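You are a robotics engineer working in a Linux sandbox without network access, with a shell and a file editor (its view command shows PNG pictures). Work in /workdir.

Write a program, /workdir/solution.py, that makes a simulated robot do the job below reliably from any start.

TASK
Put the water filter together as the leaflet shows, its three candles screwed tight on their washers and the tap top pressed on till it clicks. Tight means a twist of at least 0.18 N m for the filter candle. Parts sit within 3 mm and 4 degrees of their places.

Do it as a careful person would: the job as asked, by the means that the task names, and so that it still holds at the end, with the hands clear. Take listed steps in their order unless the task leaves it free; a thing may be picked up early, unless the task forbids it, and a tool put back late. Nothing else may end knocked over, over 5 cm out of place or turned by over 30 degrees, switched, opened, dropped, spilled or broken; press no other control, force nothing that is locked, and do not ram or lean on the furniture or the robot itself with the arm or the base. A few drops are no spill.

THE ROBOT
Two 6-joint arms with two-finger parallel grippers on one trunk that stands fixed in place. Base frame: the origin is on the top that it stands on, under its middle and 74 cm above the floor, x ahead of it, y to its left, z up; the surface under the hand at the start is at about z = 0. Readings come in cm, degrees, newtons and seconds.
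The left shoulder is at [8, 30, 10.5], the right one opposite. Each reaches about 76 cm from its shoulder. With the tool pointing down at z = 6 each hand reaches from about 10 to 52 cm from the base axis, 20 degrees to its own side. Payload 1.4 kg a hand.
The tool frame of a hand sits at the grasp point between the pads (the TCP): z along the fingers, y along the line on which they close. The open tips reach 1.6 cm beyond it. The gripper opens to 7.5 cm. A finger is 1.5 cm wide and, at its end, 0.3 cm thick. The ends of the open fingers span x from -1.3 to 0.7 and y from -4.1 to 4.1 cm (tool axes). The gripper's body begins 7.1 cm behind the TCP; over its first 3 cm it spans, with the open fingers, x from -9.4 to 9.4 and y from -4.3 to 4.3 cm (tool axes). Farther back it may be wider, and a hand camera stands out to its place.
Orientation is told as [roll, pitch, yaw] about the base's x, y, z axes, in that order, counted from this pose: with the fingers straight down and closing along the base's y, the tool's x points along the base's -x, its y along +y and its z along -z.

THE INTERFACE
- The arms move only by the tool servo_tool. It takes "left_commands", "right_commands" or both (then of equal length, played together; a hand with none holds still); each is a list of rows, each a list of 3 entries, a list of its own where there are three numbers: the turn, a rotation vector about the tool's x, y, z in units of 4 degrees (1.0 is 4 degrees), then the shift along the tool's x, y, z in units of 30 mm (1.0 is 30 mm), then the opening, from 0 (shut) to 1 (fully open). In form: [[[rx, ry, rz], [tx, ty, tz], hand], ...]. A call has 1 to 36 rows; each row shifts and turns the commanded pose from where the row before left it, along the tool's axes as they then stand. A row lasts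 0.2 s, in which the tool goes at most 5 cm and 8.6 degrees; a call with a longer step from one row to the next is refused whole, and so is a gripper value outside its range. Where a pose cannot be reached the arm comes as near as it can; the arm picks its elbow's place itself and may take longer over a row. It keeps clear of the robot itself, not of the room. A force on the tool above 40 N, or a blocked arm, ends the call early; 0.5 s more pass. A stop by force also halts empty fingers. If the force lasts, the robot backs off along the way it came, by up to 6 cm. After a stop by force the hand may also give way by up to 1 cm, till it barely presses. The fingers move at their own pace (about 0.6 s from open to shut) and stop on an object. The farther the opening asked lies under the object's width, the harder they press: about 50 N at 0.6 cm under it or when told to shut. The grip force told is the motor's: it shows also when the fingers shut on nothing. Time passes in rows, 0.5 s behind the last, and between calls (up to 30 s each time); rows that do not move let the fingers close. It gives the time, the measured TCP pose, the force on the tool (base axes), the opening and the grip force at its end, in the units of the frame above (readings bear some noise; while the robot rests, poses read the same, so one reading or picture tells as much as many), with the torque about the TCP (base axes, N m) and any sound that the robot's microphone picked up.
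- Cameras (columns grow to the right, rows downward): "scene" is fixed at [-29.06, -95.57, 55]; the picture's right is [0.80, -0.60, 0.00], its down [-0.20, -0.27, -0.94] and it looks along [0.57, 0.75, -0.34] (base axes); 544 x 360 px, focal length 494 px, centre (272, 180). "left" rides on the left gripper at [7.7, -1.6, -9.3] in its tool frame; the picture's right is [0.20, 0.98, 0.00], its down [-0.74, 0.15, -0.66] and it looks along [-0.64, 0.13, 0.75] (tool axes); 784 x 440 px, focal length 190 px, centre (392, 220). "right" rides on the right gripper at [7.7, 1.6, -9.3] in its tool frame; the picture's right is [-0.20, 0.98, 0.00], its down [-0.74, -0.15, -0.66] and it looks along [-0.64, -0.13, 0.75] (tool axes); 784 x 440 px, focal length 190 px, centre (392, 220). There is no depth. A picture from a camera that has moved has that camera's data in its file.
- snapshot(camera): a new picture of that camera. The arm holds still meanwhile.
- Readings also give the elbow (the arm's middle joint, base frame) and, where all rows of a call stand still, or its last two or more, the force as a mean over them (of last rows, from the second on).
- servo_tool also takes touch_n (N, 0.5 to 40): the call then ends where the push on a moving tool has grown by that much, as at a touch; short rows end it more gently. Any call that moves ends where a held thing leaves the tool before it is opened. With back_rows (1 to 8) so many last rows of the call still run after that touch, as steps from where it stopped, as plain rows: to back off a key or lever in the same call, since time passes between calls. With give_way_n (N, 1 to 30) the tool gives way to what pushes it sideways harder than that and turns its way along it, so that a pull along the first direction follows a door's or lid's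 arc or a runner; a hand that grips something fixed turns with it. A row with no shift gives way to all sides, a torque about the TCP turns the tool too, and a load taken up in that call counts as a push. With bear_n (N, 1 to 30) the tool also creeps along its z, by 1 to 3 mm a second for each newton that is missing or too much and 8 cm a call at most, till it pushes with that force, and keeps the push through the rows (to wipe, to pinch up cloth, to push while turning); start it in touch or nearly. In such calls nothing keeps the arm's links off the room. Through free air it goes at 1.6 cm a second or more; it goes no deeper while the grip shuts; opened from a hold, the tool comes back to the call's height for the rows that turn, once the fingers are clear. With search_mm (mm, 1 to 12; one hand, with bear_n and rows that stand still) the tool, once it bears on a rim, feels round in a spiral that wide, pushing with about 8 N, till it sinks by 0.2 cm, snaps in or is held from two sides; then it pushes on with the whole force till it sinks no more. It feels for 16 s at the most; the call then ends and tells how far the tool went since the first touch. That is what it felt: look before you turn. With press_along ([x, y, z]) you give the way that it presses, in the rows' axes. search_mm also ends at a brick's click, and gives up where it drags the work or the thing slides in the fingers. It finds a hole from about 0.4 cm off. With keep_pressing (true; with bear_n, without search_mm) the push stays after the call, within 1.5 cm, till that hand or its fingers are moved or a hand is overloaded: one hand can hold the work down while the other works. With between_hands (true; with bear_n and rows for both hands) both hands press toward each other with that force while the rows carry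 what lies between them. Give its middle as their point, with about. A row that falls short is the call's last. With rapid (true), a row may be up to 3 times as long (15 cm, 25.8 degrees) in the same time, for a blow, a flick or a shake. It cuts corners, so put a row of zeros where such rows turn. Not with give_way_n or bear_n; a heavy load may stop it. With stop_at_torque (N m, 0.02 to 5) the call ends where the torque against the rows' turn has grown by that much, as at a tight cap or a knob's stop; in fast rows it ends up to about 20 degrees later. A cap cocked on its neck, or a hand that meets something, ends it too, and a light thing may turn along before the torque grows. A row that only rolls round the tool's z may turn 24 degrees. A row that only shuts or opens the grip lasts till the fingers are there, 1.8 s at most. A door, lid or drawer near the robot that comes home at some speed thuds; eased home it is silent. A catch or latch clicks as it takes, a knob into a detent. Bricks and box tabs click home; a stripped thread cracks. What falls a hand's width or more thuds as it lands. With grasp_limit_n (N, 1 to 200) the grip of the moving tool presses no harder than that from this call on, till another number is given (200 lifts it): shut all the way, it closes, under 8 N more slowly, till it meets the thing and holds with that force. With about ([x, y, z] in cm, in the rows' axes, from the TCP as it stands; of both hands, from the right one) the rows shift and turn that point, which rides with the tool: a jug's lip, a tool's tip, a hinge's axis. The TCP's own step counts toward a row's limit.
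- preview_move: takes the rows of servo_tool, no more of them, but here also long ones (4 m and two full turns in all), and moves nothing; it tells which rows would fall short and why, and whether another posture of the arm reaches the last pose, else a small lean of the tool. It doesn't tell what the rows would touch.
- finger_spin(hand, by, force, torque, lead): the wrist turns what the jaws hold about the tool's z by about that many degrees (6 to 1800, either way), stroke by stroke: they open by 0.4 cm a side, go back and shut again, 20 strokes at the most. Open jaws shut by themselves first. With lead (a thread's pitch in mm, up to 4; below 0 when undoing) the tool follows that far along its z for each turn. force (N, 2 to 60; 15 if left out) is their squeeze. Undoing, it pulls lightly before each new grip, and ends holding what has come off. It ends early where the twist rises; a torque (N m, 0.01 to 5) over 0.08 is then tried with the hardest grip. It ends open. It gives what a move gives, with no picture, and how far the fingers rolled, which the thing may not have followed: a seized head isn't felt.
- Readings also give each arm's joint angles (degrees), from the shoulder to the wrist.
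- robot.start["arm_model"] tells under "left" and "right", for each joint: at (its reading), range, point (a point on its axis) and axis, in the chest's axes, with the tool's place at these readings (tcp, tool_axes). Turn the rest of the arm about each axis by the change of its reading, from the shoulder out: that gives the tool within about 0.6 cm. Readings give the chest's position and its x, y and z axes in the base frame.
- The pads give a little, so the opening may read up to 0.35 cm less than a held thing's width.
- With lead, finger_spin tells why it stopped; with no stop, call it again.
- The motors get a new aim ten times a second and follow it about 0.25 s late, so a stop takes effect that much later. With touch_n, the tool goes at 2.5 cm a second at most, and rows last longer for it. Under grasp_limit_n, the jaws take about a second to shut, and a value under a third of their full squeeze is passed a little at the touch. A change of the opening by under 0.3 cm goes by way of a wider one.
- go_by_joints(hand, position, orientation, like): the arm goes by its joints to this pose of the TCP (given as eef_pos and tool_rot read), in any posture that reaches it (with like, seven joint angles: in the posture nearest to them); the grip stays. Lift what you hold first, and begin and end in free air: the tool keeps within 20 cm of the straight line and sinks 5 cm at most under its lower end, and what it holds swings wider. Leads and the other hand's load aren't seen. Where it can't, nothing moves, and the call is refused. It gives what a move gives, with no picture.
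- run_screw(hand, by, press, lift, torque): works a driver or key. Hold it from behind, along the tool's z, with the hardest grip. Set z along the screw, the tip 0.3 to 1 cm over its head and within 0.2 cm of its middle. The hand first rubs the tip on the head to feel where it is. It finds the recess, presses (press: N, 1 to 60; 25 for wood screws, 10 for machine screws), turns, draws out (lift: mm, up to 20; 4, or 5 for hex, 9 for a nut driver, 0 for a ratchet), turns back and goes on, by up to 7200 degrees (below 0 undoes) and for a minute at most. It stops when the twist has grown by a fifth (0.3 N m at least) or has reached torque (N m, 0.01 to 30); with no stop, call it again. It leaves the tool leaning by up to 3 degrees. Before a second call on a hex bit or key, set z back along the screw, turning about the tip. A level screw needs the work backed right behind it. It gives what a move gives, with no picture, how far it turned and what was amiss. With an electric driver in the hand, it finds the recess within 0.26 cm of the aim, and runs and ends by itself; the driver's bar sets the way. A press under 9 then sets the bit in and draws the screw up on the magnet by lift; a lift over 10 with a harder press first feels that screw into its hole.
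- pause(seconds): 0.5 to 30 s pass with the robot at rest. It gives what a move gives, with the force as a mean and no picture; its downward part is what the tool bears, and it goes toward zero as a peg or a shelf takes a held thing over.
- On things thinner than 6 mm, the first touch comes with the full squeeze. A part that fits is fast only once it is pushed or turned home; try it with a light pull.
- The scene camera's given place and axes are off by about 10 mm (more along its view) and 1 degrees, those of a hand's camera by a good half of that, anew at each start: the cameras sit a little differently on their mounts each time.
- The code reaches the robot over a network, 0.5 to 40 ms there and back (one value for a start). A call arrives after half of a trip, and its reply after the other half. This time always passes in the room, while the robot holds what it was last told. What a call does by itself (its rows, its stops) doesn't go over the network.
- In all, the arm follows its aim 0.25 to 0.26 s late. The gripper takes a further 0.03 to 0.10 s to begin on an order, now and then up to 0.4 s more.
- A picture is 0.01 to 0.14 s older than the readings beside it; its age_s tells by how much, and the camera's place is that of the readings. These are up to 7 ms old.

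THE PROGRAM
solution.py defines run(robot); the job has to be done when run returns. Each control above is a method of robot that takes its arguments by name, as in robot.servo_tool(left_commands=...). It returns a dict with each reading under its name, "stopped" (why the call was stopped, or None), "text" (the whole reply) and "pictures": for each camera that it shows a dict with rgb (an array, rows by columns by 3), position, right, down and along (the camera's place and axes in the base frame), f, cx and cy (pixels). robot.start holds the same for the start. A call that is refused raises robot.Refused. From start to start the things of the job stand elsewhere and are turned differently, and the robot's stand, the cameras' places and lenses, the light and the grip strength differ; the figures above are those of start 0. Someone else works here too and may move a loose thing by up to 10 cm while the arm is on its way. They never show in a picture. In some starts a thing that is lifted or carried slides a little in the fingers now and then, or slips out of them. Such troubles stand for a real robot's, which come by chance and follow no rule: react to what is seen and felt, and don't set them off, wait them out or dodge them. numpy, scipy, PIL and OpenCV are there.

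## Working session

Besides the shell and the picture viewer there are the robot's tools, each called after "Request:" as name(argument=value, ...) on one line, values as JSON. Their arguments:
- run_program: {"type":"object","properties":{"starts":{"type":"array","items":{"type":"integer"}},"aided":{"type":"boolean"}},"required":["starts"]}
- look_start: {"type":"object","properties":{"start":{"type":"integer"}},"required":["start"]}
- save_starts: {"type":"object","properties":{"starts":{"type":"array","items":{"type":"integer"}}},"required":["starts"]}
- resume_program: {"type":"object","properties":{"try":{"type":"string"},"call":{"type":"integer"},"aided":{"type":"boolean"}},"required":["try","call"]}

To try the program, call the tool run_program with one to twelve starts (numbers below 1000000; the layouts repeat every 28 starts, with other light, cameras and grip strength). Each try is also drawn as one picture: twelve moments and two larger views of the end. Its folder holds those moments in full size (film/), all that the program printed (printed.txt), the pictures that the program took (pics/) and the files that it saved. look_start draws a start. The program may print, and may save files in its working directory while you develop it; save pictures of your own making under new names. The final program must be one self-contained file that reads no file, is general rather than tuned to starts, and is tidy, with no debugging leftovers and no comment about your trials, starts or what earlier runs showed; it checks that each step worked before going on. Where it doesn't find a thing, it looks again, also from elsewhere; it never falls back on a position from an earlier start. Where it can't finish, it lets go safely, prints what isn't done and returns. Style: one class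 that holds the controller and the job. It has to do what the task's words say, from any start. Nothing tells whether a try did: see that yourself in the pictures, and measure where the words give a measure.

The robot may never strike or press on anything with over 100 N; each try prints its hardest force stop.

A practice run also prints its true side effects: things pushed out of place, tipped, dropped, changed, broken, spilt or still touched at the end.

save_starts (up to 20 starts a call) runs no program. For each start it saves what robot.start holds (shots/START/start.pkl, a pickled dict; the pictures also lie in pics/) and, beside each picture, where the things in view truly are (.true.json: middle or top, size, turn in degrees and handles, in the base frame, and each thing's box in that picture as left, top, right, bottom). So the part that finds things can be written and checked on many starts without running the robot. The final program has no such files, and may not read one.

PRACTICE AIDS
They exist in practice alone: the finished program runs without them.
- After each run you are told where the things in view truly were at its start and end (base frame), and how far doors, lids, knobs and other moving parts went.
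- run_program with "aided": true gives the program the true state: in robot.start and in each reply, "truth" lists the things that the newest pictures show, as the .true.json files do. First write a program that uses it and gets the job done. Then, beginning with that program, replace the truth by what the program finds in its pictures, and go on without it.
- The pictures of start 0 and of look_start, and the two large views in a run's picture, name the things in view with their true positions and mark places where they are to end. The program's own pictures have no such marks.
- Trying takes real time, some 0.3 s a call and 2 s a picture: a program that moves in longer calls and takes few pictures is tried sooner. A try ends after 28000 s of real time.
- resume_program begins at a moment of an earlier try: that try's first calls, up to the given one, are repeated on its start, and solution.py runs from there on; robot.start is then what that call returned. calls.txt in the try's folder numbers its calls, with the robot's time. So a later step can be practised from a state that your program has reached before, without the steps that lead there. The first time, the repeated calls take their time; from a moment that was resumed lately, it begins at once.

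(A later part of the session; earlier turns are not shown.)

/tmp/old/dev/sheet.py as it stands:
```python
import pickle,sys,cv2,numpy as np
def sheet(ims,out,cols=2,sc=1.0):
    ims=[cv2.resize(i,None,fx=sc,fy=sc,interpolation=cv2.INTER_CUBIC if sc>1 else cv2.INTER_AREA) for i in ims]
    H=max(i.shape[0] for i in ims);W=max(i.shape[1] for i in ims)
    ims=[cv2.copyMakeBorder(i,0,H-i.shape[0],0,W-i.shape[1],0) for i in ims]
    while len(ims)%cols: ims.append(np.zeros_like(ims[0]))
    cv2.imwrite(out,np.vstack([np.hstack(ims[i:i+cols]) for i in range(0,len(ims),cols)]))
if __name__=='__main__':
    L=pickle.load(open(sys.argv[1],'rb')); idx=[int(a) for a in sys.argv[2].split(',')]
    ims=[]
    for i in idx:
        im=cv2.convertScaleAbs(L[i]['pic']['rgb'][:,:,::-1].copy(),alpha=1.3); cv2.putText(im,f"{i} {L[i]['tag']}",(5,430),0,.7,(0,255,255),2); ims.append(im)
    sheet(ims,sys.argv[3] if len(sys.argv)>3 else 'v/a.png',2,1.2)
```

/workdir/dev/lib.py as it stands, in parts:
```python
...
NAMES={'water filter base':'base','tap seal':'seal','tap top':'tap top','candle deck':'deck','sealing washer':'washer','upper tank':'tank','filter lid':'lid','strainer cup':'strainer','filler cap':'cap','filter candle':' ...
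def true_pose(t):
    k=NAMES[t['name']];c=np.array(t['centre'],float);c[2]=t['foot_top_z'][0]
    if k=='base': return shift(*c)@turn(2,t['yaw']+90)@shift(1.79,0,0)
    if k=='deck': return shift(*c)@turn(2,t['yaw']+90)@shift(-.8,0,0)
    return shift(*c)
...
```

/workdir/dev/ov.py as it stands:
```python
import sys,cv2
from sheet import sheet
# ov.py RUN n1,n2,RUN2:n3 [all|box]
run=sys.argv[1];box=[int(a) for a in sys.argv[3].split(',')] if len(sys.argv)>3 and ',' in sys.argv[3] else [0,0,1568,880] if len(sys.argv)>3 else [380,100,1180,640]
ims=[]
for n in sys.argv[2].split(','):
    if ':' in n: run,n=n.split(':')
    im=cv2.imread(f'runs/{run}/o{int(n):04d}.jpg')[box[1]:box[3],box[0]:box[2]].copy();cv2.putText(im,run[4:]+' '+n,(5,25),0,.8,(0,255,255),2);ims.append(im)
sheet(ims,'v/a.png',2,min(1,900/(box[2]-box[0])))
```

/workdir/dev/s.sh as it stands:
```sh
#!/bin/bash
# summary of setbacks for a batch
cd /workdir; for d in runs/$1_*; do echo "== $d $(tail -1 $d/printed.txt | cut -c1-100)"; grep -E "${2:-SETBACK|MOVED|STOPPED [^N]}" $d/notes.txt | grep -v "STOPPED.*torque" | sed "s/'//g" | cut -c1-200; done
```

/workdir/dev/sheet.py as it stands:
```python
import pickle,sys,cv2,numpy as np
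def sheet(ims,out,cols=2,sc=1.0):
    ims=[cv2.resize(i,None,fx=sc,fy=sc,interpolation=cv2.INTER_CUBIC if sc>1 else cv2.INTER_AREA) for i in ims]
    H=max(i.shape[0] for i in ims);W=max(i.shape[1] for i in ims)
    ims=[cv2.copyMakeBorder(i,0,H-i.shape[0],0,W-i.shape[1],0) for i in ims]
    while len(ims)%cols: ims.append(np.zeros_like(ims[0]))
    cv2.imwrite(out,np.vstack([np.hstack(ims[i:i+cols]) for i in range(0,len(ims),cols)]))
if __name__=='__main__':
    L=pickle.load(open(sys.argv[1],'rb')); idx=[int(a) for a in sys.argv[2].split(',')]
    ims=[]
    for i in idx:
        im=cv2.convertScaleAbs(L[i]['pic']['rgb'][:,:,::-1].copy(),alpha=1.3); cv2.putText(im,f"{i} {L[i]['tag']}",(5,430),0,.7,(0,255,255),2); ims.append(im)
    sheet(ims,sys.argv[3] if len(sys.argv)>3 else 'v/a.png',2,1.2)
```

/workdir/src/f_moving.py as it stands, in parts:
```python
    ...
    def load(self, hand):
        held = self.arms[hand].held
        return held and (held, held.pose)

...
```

Request:
run_program(starts=[82,84,85,86,87,88,89,90], aided=true)

```text
start 82: the program ran to its end; ended at 884 s after 581 calls; force stops 0; side effects: none; picture: runs/034_start82/film.png
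truly, at the start (base frame, cm): water filter base middle [40.4, 14.7, 8.8], turned -88.0 degrees; candle deck middle [31.3, 45.4, 2.1], turned -92.0 degrees; sealing washer middle [19.7, 1.2, 0.4], turned -141.0 degrees; sealing washer middle [17.5, 10.0, 0.4], turned -56.0 degrees; sealing washer middle [18.3, 19.3, 0.4], turned -92.0 degrees; upper tank middle [55.2, 42.8, 5.6], turned 146.0 degrees; filter lid middle [31.8, -14.9, 1.4], turned -93.0 degrees; strainer cup middle [46.8, -1.6, 1.4], turned 83.0 degrees; filler cap middle [48.4, -13.5, 1.5], turned -81.0 degrees; tap top middle [13.0, -7.0, 1.6], turned -9.0 degrees; filter candle middle [16.6, 27.5, 4.2], turned 33.0 degrees; filter candle middle [37.1, 29.6, 4.2], turned -107.0 degrees; filter candle middle [6.9, 6.7, 4.2], turned -175.0 degrees; idli mould middle [46.5, -32.3, 2.1], turned -110.0 degrees; idli mould middle [30.0, -33.3, 2.1], turned -55.0 degrees; steamer hood middle [51.0, -50.0, 8.8], turned -90.0 degrees
truly, at the end (base frame, cm): water filter base middle [40.2, 15.4, 8.8], turned -94.0 degrees; candle deck middle [42.8, 15.1, 17.4], turned -95.0 degrees; upper tank middle [42.0, 15.3, 22.0], turned 100.0 degrees; filter lid middle [42.0, 15.3, 28.3], turned -62.0 degrees; strainer cup middle [42.1, 15.3, 29.3], turned 83.0 degrees; filler cap middle [42.1, 15.3, 31.5], turned -55.0 degrees; tap top middle [29.8, 16.1, 8.7], turned 89.0 degrees; filter candle middle [37.8, 15.6, 21.4], turned -58.0 degrees; filter candle middle [44.4, 18.7, 21.4], turned -77.0 degrees; idli mould middle [27.9, -49.0, 2.1], turned -90.0 degrees; idli mould middle [30.0, -33.3, 2.1], turned -55.0 degrees; steamer hood middle [51.0, -50.0, 8.8], turned -90.0 degrees
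The water filter is put together.

start 84: the program ran to its end; ended at 913 s after 565 calls; force stops 0; side effects: none; picture: runs/034_start84/film.png
truly, at the start (base frame, cm): water filter base middle [39.7, 5.0, 8.8], turned -90.0 degrees; tap seal middle [14.9, 20.3, 1.3], turned -97.0 degrees; candle deck middle [33.4, 37.1, 2.1], turned 26.0 degrees; sealing washer middle [31.2, -11.0, 0.4], turned 179.0 degrees; sealing washer middle [11.5, 5.6, 0.4], turned 3.0 degrees; sealing washer middle [15.1, -2.4, 0.4], turned -176.0 degrees; upper tank middle [58.7, 30.9, 5.6], turned -97.0 degrees; filter lid middle [30.5, -25.5, 1.4], turned -90.0 degrees; strainer cup middle [47.4, -11.7, 1.4], turned 20.0 degrees; filler cap middle [46.6, -24.1, 1.5], turned -148.0 degrees; tap top middle [20.7, -4.2, 1.6], turned 163.0 degrees; filter candle middle [26.1, 19.4, 4.2], turned -81.0 degrees; filter candle middle [21.0, 8.3, 4.2], turned -37.0 degrees; filter candle middle [12.6, -11.6, 4.2], turned 104.0 degrees; idli mould middle [46.5, -42.3, 2.1], turned -110.0 degrees; idli mould middle [30.0, -43.3, 2.1], turned -55.0 degrees
truly, at the end (base frame, cm): water filter base middle [39.5, 5.7, 8.8], turned -96.0 degrees; candle deck middle [40.9, 6.3, 17.4], turned 24.0 degrees; upper tank middle [41.4, 5.5, 22.0], turned -130.0 degrees; filter lid middle [41.4, 5.6, 28.3], turned -68.0 degrees; strainer cup middle [41.4, 5.5, 29.3], turned -3.0 degrees; filler cap middle [41.4, 5.5, 31.5], turned -113.0 degrees; tap top middle [29.1, 6.7, 8.7], turned -164.0 degrees; filter candle middle [37.1, 5.9, 21.4], turned -137.0 degrees; filter candle middle [43.7, 8.9, 21.4], turned -7.0 degrees; filter candle middle [42.9, 1.6, 21.4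], turned 140.0 degrees; idli mould middle [30.0, -43.3, 2.1], turned -55.0 degrees; idli mould middle [27.9, -59.0, 2.1], turned -90.0 degrees; idli mould middle [46.5, -42.3, 2.1], turned -110.0 degrees; steamer hood middle [51.0, -60.0, 8.8], turned -90.0 degrees; post knob middle [23.0, -72.0, 1.1], turned -90.0 degrees
The water filter is put together.

start 85: the program ran to its end; ended at 837 s after 571 calls; force stops 0; side effects: none; picture: runs/034_start85/film.png
truly, at the start (base frame, cm): water filter base middle [36.8, 40.2, 8.8], turned -87.0 degrees; tap seal middle [19.7, 51.1, 1.3], turned 103.0 degrees; candle deck middle [31.7, 70.6, 2.1], turned -82.0 degrees; sealing washer middle [17.6, 22.4, 0.4], turned 89.0 degrees; sealing washer middle [35.4, 55.9, 0.4], turned -24.0 degrees; sealing washer middle [18.1, 38.3, 0.4], turned -37.0 degrees; upper tank middle [59.3, 60.7, 5.6], turned -94.0 degrees; filter lid middle [21.6, 9.6, 1.4], turned -90.0 degrees; strainer cup middle [40.2, 19.4, 1.4], turned 16.0 degrees; filler cap middle [42.5, 7.9, 1.5], turned 91.0 degrees; tap top middle [17.2, 32.0, 1.6], turned 13.0 degrees; filter candle middle [8.0, 60.9, 4.2], turned -34.0 degrees; filter candle middle [24.8, 23.4, 4.2], turned 168.0 degrees; filter candle middle [5.1, 45.1, 4.2], turned 18.0 degrees; idli mould middle [22.9, -24.0, 2.1], turned -90.0 degrees; steamer dish middle [32.5, -41.0, 7.9], turned -90.0 degrees
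truly, at the end (base frame, cm): water filter base middle [35.9, 40.2, 8.8], turned -96.0 degrees; candle deck middle [38.6, 39.9, 17.4], turned -96.0 degrees; upper tank middle [37.8, 40.1, 22.0], turned -105.0 degrees; filter lid middle [37.8, 40.1, 28.3], turned -7.0 degrees; strainer cup middle [37.8, 40.2, 29.3], turned 48.0 degrees; filler cap middle [37.8, 40.2, 31.5], turned 139.0 degrees; tap top middle [25.6, 41.2, 8.7], turned -44.0 degrees; filter candle middle [33.5, 40.5, 21.4], turned -113.0 degrees; post knob middle [18.0, -37.0, 1.1], turned -90.0 degrees; peg block middle [18.2, -46.0, 0.8], turned -90.0 degrees; steamer dish middle [32.5, -41.0, 7.9], turned -90.0 degrees; idli middle [29.0, -58.7, 1.5], turned -90.0 degrees; idli mould middle [22.9, -24.0, 2.1], turned -90.0 degrees; steamer hood middle [46.0, -25.0, 8.8], turned -90.0 degrees; idli middle [36.8, -58.7, 1.5], turned -90.0 degrees; idli middle [29.0, -66.5, 1.5], turned -90.0 degrees
The water filter is put together.

start 86: the program ran to its end; ended at 899 s after 567 calls; force stops 0; side effects: none; picture: runs/034_start86/film.png
truly, at the start (base frame, cm): water filter base middle [40.8, 13.5, 8.8], turned -90.0 degrees; candle deck middle [25.6, 45.6, 2.1], turned 52.0 degrees; sealing washer middle [24.2, 12.3, 0.4], turned -87.0 degrees; sealing washer middle [20.4, 6.1, 0.4], turned 11.0 degrees; sealing washer middle [24.4, 26.7, 0.4], turned -73.0 degrees; upper tank middle [59.9, 35.5, 5.6], turned -86.0 degrees; filter lid middle [32.1, -13.1, 1.4], turned -89.0 degrees; strainer cup middle [49.3, -2.4, 1.4], turned -85.0 degrees; filler cap middle [49.1, -13.1, 1.5], turned -97.0 degrees; tap top middle [41.4, -0.1, 1.6], turned -86.0 degrees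; filter candle middle [13.2, 11.4, 4.2], turned 79.0 degrees; filter candle middle [33.5, 28.0, 4.2], turned -104.0 degrees; filter candle middle [12.7, -10.0, 4.2], turned -61.0 degrees; idli mould middle [46.5, -32.3, 2.1], turned -110.0 degrees; idli mould middle [30.0, -33.3, 2.1], turned -55.0 degrees; steamer hood middle [51.0, -50.0, 8.8], turned -90.0 degrees
truly, at the end (base frame, cm): water filter base middle [40.3, 14.3, 8.8], turned -98.0 degrees; candle deck middle [41.8, 14.9, 17.4], turned 21.0 degrees; upper tank middle [42.2, 14.0, 22.0], turned -121.0 degrees; filter lid middle [42.2, 14.0, 28.3], turned -58.0 degrees; strainer cup middle [42.1, 14.0, 29.3], turned -92.0 degrees; filler cap middle [42.0, 14.1, 31.5], turned -81.0 degrees; tap top middle [30.1, 15.7, 8.7], turned -134.0 degrees; filter candle middle [38.0, 14.7, 21.4], turned 67.0 degrees; filter candle middle [44.8, 17.3, 21.4], turned -13.0 degrees; idli mould middle [27.9, -49.0, 2.1], turned -90.0 degrees; idli mould middle [30.0, -33.3, 2.1], turned -55.0 degrees; post knob middle [23.0, -62.0, 1.1], turned -90.0 degrees; steamer hood middle [51.0, -50.0, 8.8], turned -90.0 degrees; idli mould middle [46.5, -32.3, 2.1], turned -110.0 degrees; steamer dish middle [37.5, -66.0, 7.9], turned -90.0 degrees; peg block middle [23.2, -71.0, 0.8], turned -90.0 degrees
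The water filter is put together.

start 87: the program ran to its end; ended at 835 s after 533 calls; force stops 0; side effects: none; picture: runs/034_start87/film.png
truly, at the start (base frame, cm): water filter base middle [39.1, 12.3, 8.8], turned -88.0 degrees; tap seal middle [18.5, 5.9, 1.3], turned 77.0 degrees; candle deck middle [29.5, 44.6, 2.1], turned -114.0 degrees; sealing washer middle [19.9, 17.1, 0.4], turned -174.0 degrees; sealing washer middle [30.1, -13.9, 0.4], turned -74.0 degrees; sealing washer middle [31.2, -4.8, 0.4], turned -76.0 degrees; upper tank middle [60.8, 35.2, 5.6], turned 74.0 degrees; filter lid middle [18.0, -12.9, 1.4], turned 90.0 degrees; strainer cup middle [49.1, -4.2, 1.4], turned -11.0 degrees; filler cap middle [50.8, -16.7, 1.5], turned -82.0 degrees; tap top middle [13.0, 1.1, 1.6], turned 110.0 degrees; filter candle middle [11.6, 14.9, 4.2], turned -104.0 degrees; filter candle middle [31.3, 26.9, 4.2], turned -102.0 degrees; filter candle middle [19.0, 25.4, 4.2], turned -122.0 degrees; idli mould middle [46.5, -32.3, 2.1], turned -110.0 degrees; idli mould middle [30.0, -33.3, 2.1], turned -55.0 degrees
truly, at the end (base frame, cm): water filter base middle [39.0, 13.4, 8.8], turned -95.0 degrees; candle deck middle [40.2, 12.6, 17.4], turned 144.0 degrees; upper tank middle [40.8, 13.3, 22.0], turned 36.0 degrees; filter lid middle [40.7, 13.3, 28.3], turned 140.0 degrees; strainer cup middle [40.8, 13.2, 29.3], turned -31.0 degrees; filler cap middle [40.8, 13.1, 31.5], turned -67.0 degrees; tap top middle [28.6, 14.4, 8.7], turned 165.0 degrees; filter candle middle [43.2, 16.7, 21.4], turned -122.0 degrees; filter candle middle [42.5, 9.5, 21.4], turned -171.0 degrees; idli mould middle [27.9, -49.0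, 2.1], turned -90.0 degrees; idli mould middle [30.0, -33.3, 2.1], turned -55.0 degrees; steamer hood middle [51.0, -50.0, 8.8], turned -90.0 degrees; steamer dish middle [37.5, -66.0, 7.9], turned -90.0 degrees; idli mould middle [46.5, -32.3, 2.1], turned -110.0 degrees; peg block middle [23.2, -71.0, 0.8], turned -90.0 degrees
The water filter is put together.

start 88: the simulator could not run this start; take another

start 89: the program ran to its end; ended at 838 s after 543 calls; force stops 0; side effects: none; picture: runs/034_start89/film.png
truly, at the start (base frame, cm): water filter base middle [37.8, 4.8, 8.8], turned -89.0 degrees; tap seal middle [34.4, -10.9, 1.3], turned 87.0 degrees; candle deck middle [32.3, 35.5, 2.1], turned -88.0 degrees; sealing washer middle [14.3, 13.7, 0.4], turned -107.0 degrees; upper tank middle [55.3, 27.3, 5.6], turned -44.0 degrees; filter lid middle [30.5, -25.5, 1.4], turned -90.0 degrees; strainer cup middle [43.0, -10.8, 1.4], turned 174.0 degrees; filler cap middle [46.3, -23.5, 1.5], turned 126.0 degrees; tap top middle [9.9, -0.2, 1.6], turned -7.0 degrees; filter candle middle [36.5, 20.0, 4.2], turned -7.0 degrees; filter candle middle [16.3, -3.6, 4.2], turned -4.0 degrees; filter candle middle [17.0, 25.0, 4.2], turned 87.0 degrees; idli mould middle [46.5, -42.3, 2.1], turned -110.0 degrees; idli mould middle [30.0, -43.3, 2.1], turned -55.0 degrees; water filter leaflet middle [67.0, -14.2, 13.3], turned -91.0 degrees; steamer hood middle [51.0, -60.0, 8.8], turned -90.0 degrees
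truly, at the end (base frame, cm): water filter base middle [38.0, 5.3, 8.8], turned -94.0 degrees; candle deck middle [40.7, 5.1, 17.4], turned -95.0 degrees; upper tank middle [39.9, 5.2, 22.0], turned -80.0 degrees; filter lid middle [39.8, 5.2, 28.3], turned -65.0 degrees; strainer cup middle [39.9, 5.2, 29.3], turned 163.0 degrees; filler cap middle [39.9, 5.2, 31.5], turned 160.0 degrees; tap top middle [27.6, 6.1, 8.7], turned 56.0 degrees; filter candle middle [41.6, 1.4, 21.4], turned -46.0 degrees; filter candle middle [42.2, 8.6, 21.4], turned 18.0 degrees; filter candle middle [35.6, 5.5, 21.4], turned 13.0 degrees; idli mould middle [30.0, -43.3, 2.1], turned -55.0 degrees; idli mould middle [27.9, -59.0, 2.1], turned -90.0 degrees; idli mould middle [46.5, -42.3, 2.1], turned -110.0 degrees; steamer hood middle [51.0, -60.0, 8.8], turned -90.0 degrees; post knob middle [23.0, -72.0, 1.1], turned -90.0 degrees
The water filter is put together.

start 90: the program ran to its end; ended at 911 s after 586 calls; force stops 0; side effects: none; picture: runs/034_start90/film.png
truly, at the start (base frame, cm): water filter base middle [39.7, 5.0, 8.8], turned -90.0 degrees; candle deck middle [26.0, 34.8, 2.1], turned 169.0 degrees; sealing washer middle [33.0, -12.3, 0.4], turned -128.0 degrees; upper tank middle [51.5, 27.9, 5.6], turned 43.0 degrees; filter lid middle [30.5, -25.5, 1.4], turned -90.0 degrees; strainer cup middle [49.4, -10.1, 1.4], turned 6.0 degrees; filler cap middle [47.3, -26.5, 1.5], turned 116.0 degrees; tap top middle [17.8, -16.5, 1.6], turned 34.0 degrees; filter candle middle [29.5, 19.1, 4.2], turned 61.0 degrees; filter candle middle [17.0, 8.7, 4.2], turned -106.0 degrees; filter candle middle [18.2, 17.1, 4.2], turned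 -61.0 degrees; idli mould middle [46.5, -42.3, 2.1], turned -110.0 degrees; idli mould middle [30.0, -43.3, 2.1], turned -55.0 degrees; water filter leaflet middle [66.4, -13.4, 13.3], turned -90.0 degrees; steamer hood middle [51.0, -60.0, 8.8], turned -90.0 degrees; idli mould middle [27.9, -59.0, 2.1], turned -90.0 degrees
truly, at the end (base frame, cm): water filter base middle [39.5, 5.4, 8.8], turned -94.0 degrees; candle deck middle [41.0, 6.1, 17.4], turned 26.0 degrees; upper tank middle [41.4, 5.4, 22.0], turned 6.0 degrees; filter lid middle [41.4, 5.5, 28.3], turned -64.0 degrees; strainer cup middle [41.4, 5.4, 29.3], turned -53.0 degrees; filler cap middle [41.4, 5.4, 31.5], turned 161.0 degrees; tap top middle [29.1, 6.1, 8.7], turned 84.0 degrees; filter candle middle [43.2, 1.5, 21.4], turned 63.0 degrees; filter candle middle [43.7, 8.8, 21.4], turned -48.0 degrees; filter candle middle [37.2, 5.6, 21.4], turned -4.0 degrees; idli mould middle [30.0, -43.3, 2.1], turned -55.0 degrees; idli mould middle [27.9, -59.0, 2.1], turned -90.0 degrees; idli mould middle [46.5, -42.3, 2.1], turned -110.0 degrees; steamer hood middle [51.0, -60.0, 8.8], turned -90.0 degrees; post knob middle [23.0, -72.0, 1.1], turned -90.0 degrees
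The water filter is put together.
```

```bash
cd /workdir; dev/s.sh 034; cat > dev/endoff.py <<'E'
from lib import *
rows=[]
for b in sys.argv[1:]:
  for d in sorted(glob.glob(f'runs/{b}_*')):
    if not os.path.exists(d+'/log.pkl') or 'put together' not in open(d+'/printed.txt').read(): continue
    L=pickle.load(open(d+'/log.pkl','rb'));last={}
    for name,kw,r in L:
        for t in r.get('truth',[]):
            if t['name'] in NAMES: last[NAMES[t['name']]]=t
    P={k:true_pose(t)[:3,3] for k,t in last.items()}
    tap=last['tap top']['centre'];a=P['deck']
    ks=['deck','tank','lid','strainer','cap'];ps=['base']+ks
    print(d[5:],'to parent',[round(10*norm((P[k]-P[p])[:2]),1) for k,p in zip(ks,ps)],'to deck',[round(10*norm((P[k]-P['deck'])[:2]),1) for k in ks[1:]],'tilt',[last[k]['tilt'] for k in ks],'z',[last[k]['foot_top_z'][0] for k in ks])
print(last['cap'])
E
python3 dev/endoff.py 029 033 034 | sed 's/np.float64//g;s/[()]//g'
```

```text
== runs/034_start82 The water filter is put together.
494 SETBACK the tank is not where it was [place, insert, line_up, confirm]
== runs/034_start84 The water filter is put together.
== runs/034_start85 The water filter is put together.
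== runs/034_start86 The water filter is put together.
96 SETBACK the washer is not where it was [place, fetch, pick, come_near, confirm]
187 SETBACK no free path for the left hand [place, fetch, study, inspect, go]
== runs/034_start87 The water filter is put together.
== runs/034_start89 The water filter is put together.
== runs/034_start90 The water filter is put together.
509 SETBACK the left hand did not arrive (None) [place, fetch, pick, come_near, go]
518 SETBACK the left hand was held up [place, fetch, pick, insist_on_arrival]
530 SETBACK the strainer is not where it was [place, hover, come_near, confirm]
029_start70 to parent [1.3, 0.1, 0.0, 0.0, 0.0] to deck [0.1, 0.1, 0.1, 0.1] tilt [0, 0, 0, 0, 0] z [15.3, 16.4, 26.9, 27.9, 30.0]
029_start73 to parent [1.6, 0.5, 0.0, 0.0, 1.0] to deck [0.5, 0.5, 0.5, 1.5] tilt [0, 0, 0, 0, 0] z [15.3, 16.4, 26.9, 27.9, 30.0]
029_start74 to parent [1.1, 1.6, 0.0, 1.0, 1.0] to deck [1.6, 1.6, 2.5, 1.6] tilt [0, 0, 0, 0, 0] z [15.3, 16.4, 26.9, 27.9, 30.0]
029_start76 to parent [2.4, 1.1, 0.0, 1.0, 0.0] to deck [1.1, 1.1, 1.4, 1.4] tilt [0, 0, 0, 0, 0] z [15.3, 16.4, 26.9, 27.9, 30.0]
029_start77 to parent [1.4, 2.0, 0.0, 1.4, 1.0] to deck [2.0, 2.0, 2.7, 3.7] tilt [0, 0, 0, 0, 0] z [15.3, 16.4, 26.9, 27.9, 30.0]
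033_start75 to parent [0.6, 1.0, 0.0, 0.0, 0.0] to deck [1.0, 1.0, 1.0, 1.0] tilt [0, 0, 0, 0, 0] z [15.3, 16.4, 26.9, 27.9, 30.0]
033_start78 to parent [1.8, 0.6, 1.4, 1.0, 1.0] to deck [0.6, 1.2, 1.3, 2.0] tilt [0, 0, 0, 0, 0] z [15.3, 16.4, 26.9, 27.9, 30.0]
033_start79 to parent [1.3, 0.1, 0.0, 0.0, 0.0] to deck [0.1, 0.1, 0.1, 0.1] tilt [0, 0, 0, 0, 0] z [15.3, 16.4, 26.9, 27.9, 30.0]
033_start80 to parent [0.2, 1.2, 1.0, 0.0, 1.0] to deck [1.2, 1.0, 1.0, 1.6] tilt [0, 0, 0, 0, 0] z [15.3, 16.4, 26.9, 27.9, 30.0]
033_start81 to parent [0.5, 1.2, 1.0, 1.0, 1.0] to deck [1.2, 0.3, 1.2, 1.4] tilt [0, 0, 0, 0, 0] z [15.3, 16.4, 26.9, 27.9, 30.0]
033_start83 to parent [0.3, 1.0, 0.0, 1.0, 0.0] to deck [1.0, 1.0, 1.4, 1.4] tilt [0, 0, 0, 0, 0] z [15.3, 16.4, 26.9, 27.9, 30.0]
034_start82 to parent [1.1, 1.3, 0.0, 1.0, 0.0] to deck [1.3, 1.3, 1.6, 1.6] tilt [0, 0, 0, 0, 0] z [15.3, 16.4, 26.9, 27.9, 30.0]
034_start84 to parent [0.8, 1.9, 1.0, 1.0, 0.0] to deck [1.9, 1.8, 1.9, 1.9] tilt [0, 0, 0, 0, 0] z [15.3, 16.4, 26.9, 27.9, 30.0]
034_start85 to parent [1.3, 1.2, 0.0, 1.0, 0.0] to deck [1.2, 1.2, 2.2, 2.2] tilt [0, 0, 0, 0, 0] z [15.3, 16.4, 26.9, 27.9, 30.0]
034_start86 to parent [1.0, 1.9, 0.0, 1.0, 1.4] to deck [1.9, 1.9, 1.5, 1.0] tilt [0, 0, 0, 0, 0] z [15.3, 16.4, 26.9, 27.9, 30.0]
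034_start87 to parent [1.1, 1.4, 1.0, 1.4, 1.0] to deck [1.4, 0.6, 1.4, 2.0] tilt [0, 0, 0, 0, 0] z [15.3, 16.4, 26.9, 27.9, 30.0]
034_start89 to parent [1.2, 0.3, 1.0, 1.0, 0.0] to deck [0.3, 1.1, 0.3, 0.3] tilt [0, 0, 0, 0, 0] z [15.3, 16.4, 26.9, 27.9, 30.0]
034_start90 to parent [1.2, 0.5, 1.0, 1.0, 0.0] to deck [0.5, 1.3, 0.5, 0.5] tilt [0, 0, 0, 0, 0] z [15.3, 16.4, 26.9, 27.9, 30.0]
{'name': 'filler cap', 'centre': [41.4, 5.4, 31.5], 'size': [8.2, 8.2, 3.0], 'yaw': 161.0, 'tilt': 0, 'foot_top_z': [30.0, 33.0]}
```

```bash
cd /workdir; grep -hE "seated (lid|strainer|cap|tank)" runs/034_*/notes.txt | cut -c1-170
```

```text
510 seated tank est [-0.  0.  0.] [-0. -0.  0.] sig [0.25 0.25 0.25] true [-0.09  0.09 -0.  ] 0 0 F [-0.1, -0.5, 0.7]
512 seated tank est [-0.19 -0.03 -0.01] [-0.1  0.4 -0. ] sig [0.1  0.08 0.09] true [-0.09  0.09 -0.  ] 0 0 F [-0.2, 0.0, -0.5]
534 seated lid est [0.04 0.02 0.04] [-0.1 -0.2 -0. ] sig [0.09 0.09 0.06] true [ 0.    0.   -0.05] 0 0 F [0.1, 0.1, 0.9]
557 seated strainer est [ 0.04 -0.03  0.01] [-0.  -0.1  0. ] sig [0.12 0.04 0.06] true [ 0.1  -0.    0.04] 0 0 F [-1.6, -0.6, -3.1]
580 seated cap est [ 0.05 -0.1  -0.05] [-0.3 -0.4 -0. ] sig [0.09 0.09 0.05] true [ 0.    0.   -0.02] 0 0 F [0.0, -0.4, -1.0]
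490 seated tank est [0.08 0.08 0.  ] [0.2 0.1 0. ] sig [0.11 0.07 0.07] true [ 0.16 -0.09 -0.  ] 0 0 F [0.4, -1.0, 0.4]
512 seated lid est [-0.01  0.05  0.03] [-0. -0.  0.] sig [0.09 0.09 0.06] true [ 0.03  0.09 -0.05] 0 0 F [0.3, 0.0, -1.4]
538 seated strainer est [ 0.02 -0.04  0.  ] [ 0.1 -0.3  0. ] sig [0.11 0.04 0.05] true [ 0.04 -0.09  0.04] 0 0 F [-2.1, 1.1, -3.1]
563 seated cap est [-0.03  0.05 -0.05] [ 0.4 -0.5  0. ] sig [0.12 0.04 0.04] true [ 0.    0.   -0.02] 0 0 F [1.4, 2.2, 2.4]
502 seated tank est [ 0.03  0.01 -0.01] [-0.3 -0.4  0. ] sig [0.1  0.07 0.06] true [-0.01  0.02 -0.  ] 0 0 F [0.3, 1.0, 1.5]
525 seated lid est [ 0.04 -0.06  0.02] [ 0.1 -0.1 -0. ] sig [0.06 0.08 0.08] true [ 0.    0.   -0.05] 0 0 F [0.4, 0.5, 1.8]
548 seated strainer est [ 0.05 -0.    0.  ] [-0.  -0.3  0. ] sig [0.1  0.05 0.05] true [0.05 0.08 0.04] 0 0 F [-1.9, -0.8, -1.3]
570 seated cap est [ 0.03  0.   -0.05] [-0.1 -0.7 -0. ] sig [0.1  0.05 0.05] true [-0.    0.   -0.02] 0 0 F [-0.3, -0.1, -0.7]
503 seated tank est [ 0.02 -0.    0.  ] [ 0.  -0.2  0. ] sig [0.1  0.07 0.06] true [ 0.21  0.08 -0.  ] 0 0 F [0.8, -0.6, 0.9]
524 seated lid est [-0.06 -0.04  0.06] [ 0.2  0.  -0. ] sig [0.09 0.09 0.06] true [ 0.    0.   -0.05] 0 0 F [-1.1, 0.2, -1.8]
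545 seated strainer est [-0.06 -0.01  0.02] [-0.  -0.4 -0. ] sig [0.11 0.04 0.05] true [-0.1  -0.01  0.04] 0 0 F [-1.0, 1.0, -0.7]
566 seated cap est [-0.06  0.03 -0.02] [-0.4 -0.6 -0. ] sig [0.09 0.06 0.05] true [-0.07  0.12 -0.02] 0 0 F [0.8, 0.1, -1.8]
471 seated tank est [-0.1   0.04 -0.01] [ 0.1 -0.1  0. ] sig [0.1  0.08 0.06] true [ 0.07  0.12 -0.  ] 0 0 F [0.8, -2.1, 1.8]
491 seated lid est [-0.09 -0.03  0.05] [ 0.2 -0.1  0. ] sig [0.08 0.08 0.08] true [-0.06  0.08 -0.05] 0 0 F [-0.9, 0.2, -0.9]
511 seated strainer est [ 0.03 -0.07  0.03] [ 0.2 -0.4  0. ] sig [0.1  0.04 0.05] true [ 0.03 -0.09  0.04] 0 0 F [-0.9, 0.1, -1.5]
532 seated cap est [ 0.01 -0.08 -0.03] [-0.3 -0.5 -0. ] sig [0.08 0.06 0.05] true [-0.03 -0.1  -0.02] 0 0 F [0.0, -0.8, 0.0]
471 seated tank est [0.03 0.14 0.  ] [-0.2 -0.1 -0. ] sig [0.11 0.07 0.06] true [-0.02  0.02 -0.  ] 0 0 F [0.6, -0.3, 0.5]
494 seated lid est [-0.11 -0.02 -0.02] [0.2 0.1 0. ] sig [0.07 0.07 0.05] true [-0.09  0.04 -0.05] 0 0 F [-1.0, 0.4, -1.7]
516 seated strainer est [ 0.02 -0.02  0.01] [ 0.  -0.4  0. ] sig [0.11 0.04 0.05] true [0.1  0.02 0.04] 0 0 F [-1.1, 0.7, -1.3]
541 seated cap est [ 0.05 -0.01 -0.02] [ 0.1 -0.6 -0. ] sig [0.1  0.04 0.04] true [ 0.    0.   -0.02] 0 0 F [0.1, 0.6, 0.5]
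482 seated tank est [-0.18  0.1   0.  ] [-0.2  0.  -0. ] sig [0.11 0.07 0.06] true [ 0.04  0.06 -0.  ] 0 0 F [0.0, -0.3, -0.6]
506 seated lid est [ 0.02 -0.15  0.06] [ 0.1  0.  -0. ] sig [0.06 0.06 0.06] true [-0.   -0.   -0.05] 0 0 F [-1.6, 1.8, -3.0]
560 seated strainer est [ 0.03 -0.01 -0.01] [ 0.2 -0.1  0. ] sig [0.1  0.06 0.05] true [ 0.08 -0.06  0.04] 0 0 F [-1.3, 0.6, -2.5]
584 seated cap est [ 0.    0.02 -0.03] [ 0.1 -0.7 -0. ] sig [0.12 0.04 0.04] true [ 0.   -0.   -0.02] 0 0 F [0.6, 0.9, 1.1]
```

```bash
cd /workdir; awk '$1>=503 && $1<=545' runs/034_start90/notes.txt | cut -c1-230; echo; awk '$1>=486 && $1<=512' runs/034_start82/notes.txt | cut -c1-230
```

```text
505 MISS 0.77 [-1.6, 1.8, -3.0]
506 look left lid n132 sh0.98 col0.99 sur0 ok
506 seated lid est [ 0.02 -0.15  0.06] [ 0.1  0.  -0. ] sig [0.06 0.06 0.06] true [-0.   -0.   -0.05] 0 0 F [-1.6, 1.8, -3.0]
506 STEP strainer t 793.1 cpu 58
506 plan strainer [ 48.5 -10.3   0. ] left 1.05  tilt 52 yaw -10 
508 look left tank n8 sh0.00 col1.00 sur0 BAD
509 SETBACK the left hand did not arrive (None) ['place', 'fetch', 'pick', 'come_near', 'go']
511 look left strainer n122 sh0.99 col1.00 sur2 ok
511 plan strainer [ 48.4 -10.3   0. ] left 1.06  tilt 52 yaw -10 
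513 look left strainer n129 sh0.94 col1.00 sur2 ok
514 MISS 0.81 [1.3, -3.2, 0.9]
515 MISHAP cap None n60 sh0.86 col0.94 sur31 BAD -> n60 sh0.86 col0.94 sur3 ok [ 0.1   0.46 -0.03] [-0.4 -0.4  0.2]
515 look left cap n60 sh0.86 col0.94 sur3 ok; strainer n77 sh0.70 col1.00 sur11 ok
516 MISS 0.75 [-1.1, -0.5, 0.9]
517 MISS 0.62 [-2.2, 0.3, 1.5]
518 SETBACK the left hand was held up ['place', 'fetch', 'pick', 'insist_on_arrival']
520 MISHAP cap None n60 sh0.88 col0.94 sur14 ok -> n60 sh0.88 col0.94 sur2 ok [-0.39 -0.08 -0.06] [-0.3 -0.3  0. ]
520 look left strainer n71 sh0.45 col0.99 sur3 BAD
520 plan strainer [ 48.4 -10.2   0. ] left 1.06  tilt 52 yaw 0 
522 MISHAP strainer None n102 sh0.94 col0.99 sur61 BAD -> n103 sh0.96 col0.99 sur1 ok [-0.08  0.38 -0.04] [ 0.2  0.  -0. ]
522 look left strainer n103 sh0.96 col0.99 sur1 ok
523 MISS 0.85 [1.5, -2.1, -0.3]
524 MOUNT left (np.float64(0.89), np.float64(0.59)) [0 0 0]
524 look left cap n46 sh0.89 col0.99 sur2 ok; strainer n51 sh0.73 col0.96 sur5 ok
526 shut 0.84 51.9 [0.6, -1.2, 0.7] tip 1.81 [([49.7, -9.7, 1.5], 2)]
528 look left strainer n42 sh0.53 col0.98 sur5 BAD
530 look left lid n123 sh0.96 col0.99 sur6 ok; strainer n10 sh0.18 col0.98 sur0 BAD
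530 SETBACK the strainer is not where it was ['place', 'hover', 'come_near', 'confirm']
532 look left deck n11 sh0.50 col0.95 sur1 BAD; strainer n8 sh0.00 col0.98 sur0 BAD; candle n24 sh0.00 col0.93 sur0 BAD
534 look left tank n23 sh0.00 col1.00 sur0 BAD; lid n41 sh0.59 col0.24 sur2 BAD; cap n25 sh0.57 col0.46 sur5 BAD; strainer n76 sh0.65 col1.00 sur3 ok; candle n19 sh0.54 col0.95 sur2 BAD
536 look left deck n17 sh0.30 col1.00 sur0 BAD; strainer n73 sh0.70 col1.00 sur5 ok
537 lower strainer est [ 0.3  -0.01 -0.02] [-0.3 -0.5 -0.3] sig [0.35 0.34 0.08] true None 1 None F [0.3, 0.4, 0.2] -0.3 0.0
541 look left deck n18 sh0.29 col0.99 sur0 BAD; strainer n150 sh0.96 col0.99 sur1 ok
541 plan strainer [44.2 24.   0. ] left 1.51  tilt 48 yaw -10 
543 look left deck n12 sh0.50 col1.00 sur0 BAD; strainer n150 sh0.96 col0.99 sur1 ok
545 look left strainer n110 sh0.85 col1.00 sur0 ok

488 shut 0.37 52.7 [0.7, -0.2, 0.4] tip 9.18 [([55.3, 42.6, 5.6], 0)]
489 MISS 1.51 [-0.7, -0.5, -1.1]
490 look left tank n113 sh0.78 col1.00 sur3 ok
492 look left deck n10 sh0.33 col1.00 sur0 BAD; candle n25 sh0.06 col0.90 sur0 BAD; tank n113 sh0.69 col1.00 sur3 ok
494 look left tank n41 sh0.26 col1.00 sur1 BAD
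494 SETBACK the tank is not where it was ['place', 'insert', 'line_up', 'confirm']
496 look left tank n55 sh0.44 col1.00 sur1 BAD
498 look left candle n24 sh0.48 col0.90 sur0 BAD; tank n73 sh0.58 col1.00 sur0 BAD
500 look left deck n11 sh0.60 col1.00 sur0 m4:0.25 BAD; tank n90 sh0.74 col1.00 sur1 ok
500 hover tank est [ 0.38 -0.03  1.45] [ 0.2 -1.3  0.8] sig [0.08 0.06 0.06] true [0.4  0.02 1.1 ] 2 0 F [0.8, 0.0, 0.7]
501 hover tank est [-0.06 -0.2   1.52] [-0.4 -0.2 -0.1] sig [0.09 0.08 0.07] true [ 0.05 -0.05  1.4 ] 1 0 F [-0.5, 1.0, -2.3]
502 hover tank est [-0.03 -0.13  1.58] [-0.2 -0.1 -0.2] sig [0.09 0.08 0.08] true [ 0.05 -0.05  1.5 ] 0 0 F [-1.5, 0.1, -1.9]
504 lower tank est [-0.11 -0.03  0.68] [ 0.1 -0.  -0.1] sig [0.1  0.09 0.08] true [-0.02  0.02  0.6 ] 1 0 F [-1.8, -0.4, 0.6] 0.32 0
505 lower tank est [-0.09 -0.02  0.27] [-0.3  0.4 -0.1] sig [0.1  0.09 0.09] true [0.05 0.09 0.2 ] 0 0 F [-0.5, -0.1, -1.6] 0.32 0.3
506 lower tank est [-0.12  0.    0.11] [-0.1 -0.3 -0.1] sig [0.1  0.09 0.09] true [-0.09  0.09 -0.  ] 1 0 F [0.3, -0.3, 0.8] -0.35 0
509 MISS 0.87 [-0.1, -0.5, 0.7]
510 look left deck n23 sh0.57 col1.00 sur3 BAD; tank n105 sh0.55 col0.99 sur1 BAD
510 seated tank est [-0.  0.  0.] [-0. -0.  0.] sig [0.25 0.25 0.25] true [-0.09  0.09 -0.  ] 0 0 F [-0.1, -0.5, 0.7]
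512 look left base n22 sh0.79 col0.50 sur0 m19:0.79 BAD
512 seated tank est [-0.19 -0.03 -0.01] [-0.1  0.4 -0. ] sig [0.1  0.08 0.09] true [-0.09  0.09 -0.  ] 0 0 F [-0.2, 0.0, -0.5]
512 STEP lid t 789.1 cpu 51
512 plan lid [ 31.8 -14.4   0.1] left 1.79  tilt 40 yaw -60 
```

```bash
cd /workdir; cat > dev/calls.py <<'E'
import pickle,numpy as np,sys
np.set_printoptions(linewidth=200,suppress=True,precision=2)
L=pickle.load(open(f'runs/{sys.argv[1]}/log.pkl','rb'))
for n in range(int(sys.argv[2]),int(sys.argv[3])+1):
    name,kw,r=L[n]
    if name!='servo_tool': continue
    h='left' if 'left_commands' in kw else 'right';rows=kw[h+'_commands']
    print(n,h,len(rows),{k:v for k,v in kw.items() if 'commands' not in k},r[h+'_eef_pos'],r[h+'_tool_rot'],r[h+'_joint angles'],r[h+'_finger_gap'],r[h+'_contact_force'],r['stopped'],[l for l in r['text'].split('\n') if not l.startswith(('left_','right_','time','chest'))])
E
python3 dev/calls.py 034_start90 505 531 | cut -c1-330; python3 dev/ov.py 034_start90 508,511,528,530 all
```

```text
505 left 4 {} [37.53, 3.59, 35.04] [-3.2, -48.3, -36.4] [39.4, 14.6, 0.0, 42.9, 74.1, 89.0, 2.0] 2.45 [-1.6, 1.8, -3.0] None ["left joints allow a turn about the tool's z of: [120.0, -120.0]"]
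507 left 20 {} [44.45, -13.35, 16.59] [-6.8, -52.3, -2.4] [55.5, 43.2, 0.0, 47.1, 46.6, 123.8, 36.0] 2.67 [-1.9, 3.6, -1.4] None ["left joints allow a turn about the tool's z of: [160.0, -80.0]"]
509 left 7 {} [47.62, -15.03, 9.2] [-9.5, -53.6, -0.6] [53.6, 48.6, 0.0, 55.9, 29.4, 122.4, 34.2] 2.67 [0.4, -0.6, 1.4] None ["left joints allow a turn about the tool's z of: [150.0, -80.0]", 'the left forearm leant on something, up to 6 N']
510 left 6 {} [44.94, -14.5, 11.33] [-8.8, -53.4, -1.3] [55.7, 43.2, 0.0, 60.2, 31.8, 123.8, 35.8] 2.67 [2.0, -3.1, 1.4] None ["left joints allow a turn about the tool's z of: [160.0, -80.0]", 'the left forearm leant on something, up to 4 N']
512 left 5 {} [47.41, -14.96, 8.41] [-8.3, -53.1, -1.9] [53.7, 48.9, 0.0, 56.8, 29.0, 122.2, 33.9] 2.67 [1.2, -1.6, 0.0] None ["left joints allow a turn about the tool's z of: [150.0, -80.0]", 'the left forearm leant on something, up to 5 N']
514 left 4 {} [47.59, -14.64, 4.95] [-6.9, -52.6, -2.8] [53.4, 50.2, 0.0, 61.8, 23.4, 122.2, 33.7] 2.67 [1.3, -3.2, 0.9] None ["left joints allow a turn about the tool's z of: [150.0, -80.0]", 'the left forearm leant on something, up to 8 N']
516 left 1 {} [47.68, -14.55, 4.54] [-6.5, -52.6, -2.9] [53.4, 50.6, 0.0, 62.0, 23.0, 122.4, 33.7] 2.67 [-1.1, -0.5, 0.9] None ["left joints allow a turn about the tool's z of: [150.0, -80.0]", 'the left forearm leant on something, up to 7 N']
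517 left 1 {} [47.67, -14.42, 4.43] [-6.4, -52.4, -2.8] [53.3, 50.7, 0.0, 62.0, 23.3, 122.4, 33.9] 2.67 [-2.2, 0.3, 1.5] None ["left joints allow a turn about the tool's z of: [150.0, -80.0]", 'the left forearm leant on something, up to 8 N']
518 left 1 {} [47.92, -14.46, 4.46] [-6.6, -52.4, -2.4] [53.1, 51.2, 0.0, 61.0, 23.6, 122.4, 34.0] 2.67 [-0.3, -0.7, 1.5] None ["left joints allow a turn about the tool's z of: [150.0, -80.0]", 'the left forearm leant on something, up to 9 N']
519 left 7 {} [45.44, -13.6, 6.84] [-10.1, -63.7, 1.7] [57.0, 40.4, 0.0, 82.5, 2.8, 131.6, 30.4] 2.67 [1.3, -2.6, -0.1] None ["left joints allow a turn about the tool's z of: [150.0, -80.0]", 'the left forearm leant on something, up to 9 N']
521 left 10 {} [49.05, -14.04, 7.53] [-6.8, -52.3, 8.4] [53.3, 59.7, 0.0, 37.0, 45.2, 129.5, 44.3] 2.67 [-0.1, 1.9, -0.1] None ["left joints allow a turn about the tool's z of: [20.0, -70.0]"]
523 left 4 {} [48.56, -13.62, 3.64] [-5.6, -51.7, 7.0] [53.4, 57.4, 0.0, 49.7, 35.4, 129.1, 43.9] 2.67 [1.5, -2.1, -0.3] None ["left joints allow a turn about the tool's z of: [160.0, -70.0]"]
525 left 1 {} [48.63, -13.9, 4.32] [-6.9, -51.9, 7.9] [53.4, 57.2, 0.0, 48.8, 35.8, 128.9, 44.0] 2.67 [1.2, -0.7, 0.1] None ["left joints allow a turn about the tool's z of: [160.0, -70.0]"]
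526 left 1 {} [48.68, -13.93, 4.32] [-7.0, -52.2, 8.0] [53.4, 57.3, 0.0, 48.9, 35.5, 129.1, 43.9] 0.84 [0.6, -1.2, 0.7] None ["left joints allow a turn about the tool's z of: [160.0, -70.0]"]
527 left 4 {} [48.6, -13.94, 8.68] [-7.7, -52.4, 8.4] [53.5, 57.0, 0.0, 39.7, 44.4, 129.0, 43.8] 0.84 [1.5, -1.7, -0.6] None ["left joints allow a turn about the tool's z of: [20.0, -70.0]"]
529 left 32 {} [35.41, 5.4, 38.12] [-4.7, -52.5, -33.7] [39.4, 8.7, 0.0, 44.1, 74.5, 89.8, 3.5] 0.83 [-0.2, -0.3, -1.6] None ["left joints allow a turn about the tool's z of: [120.0, -110.0]"]
531 left 4 {} [32.79, 7.67, 39.51] [-4.7, -52.1, -33.8] [39.2, 5.2, 0.0, 42.6, 79.9, 89.6, 3.3] 0.83 [-0.5, 0.2, -0.9] None ["left joints allow a turn about the tool's z of: [120.0, -120.0]"]
```

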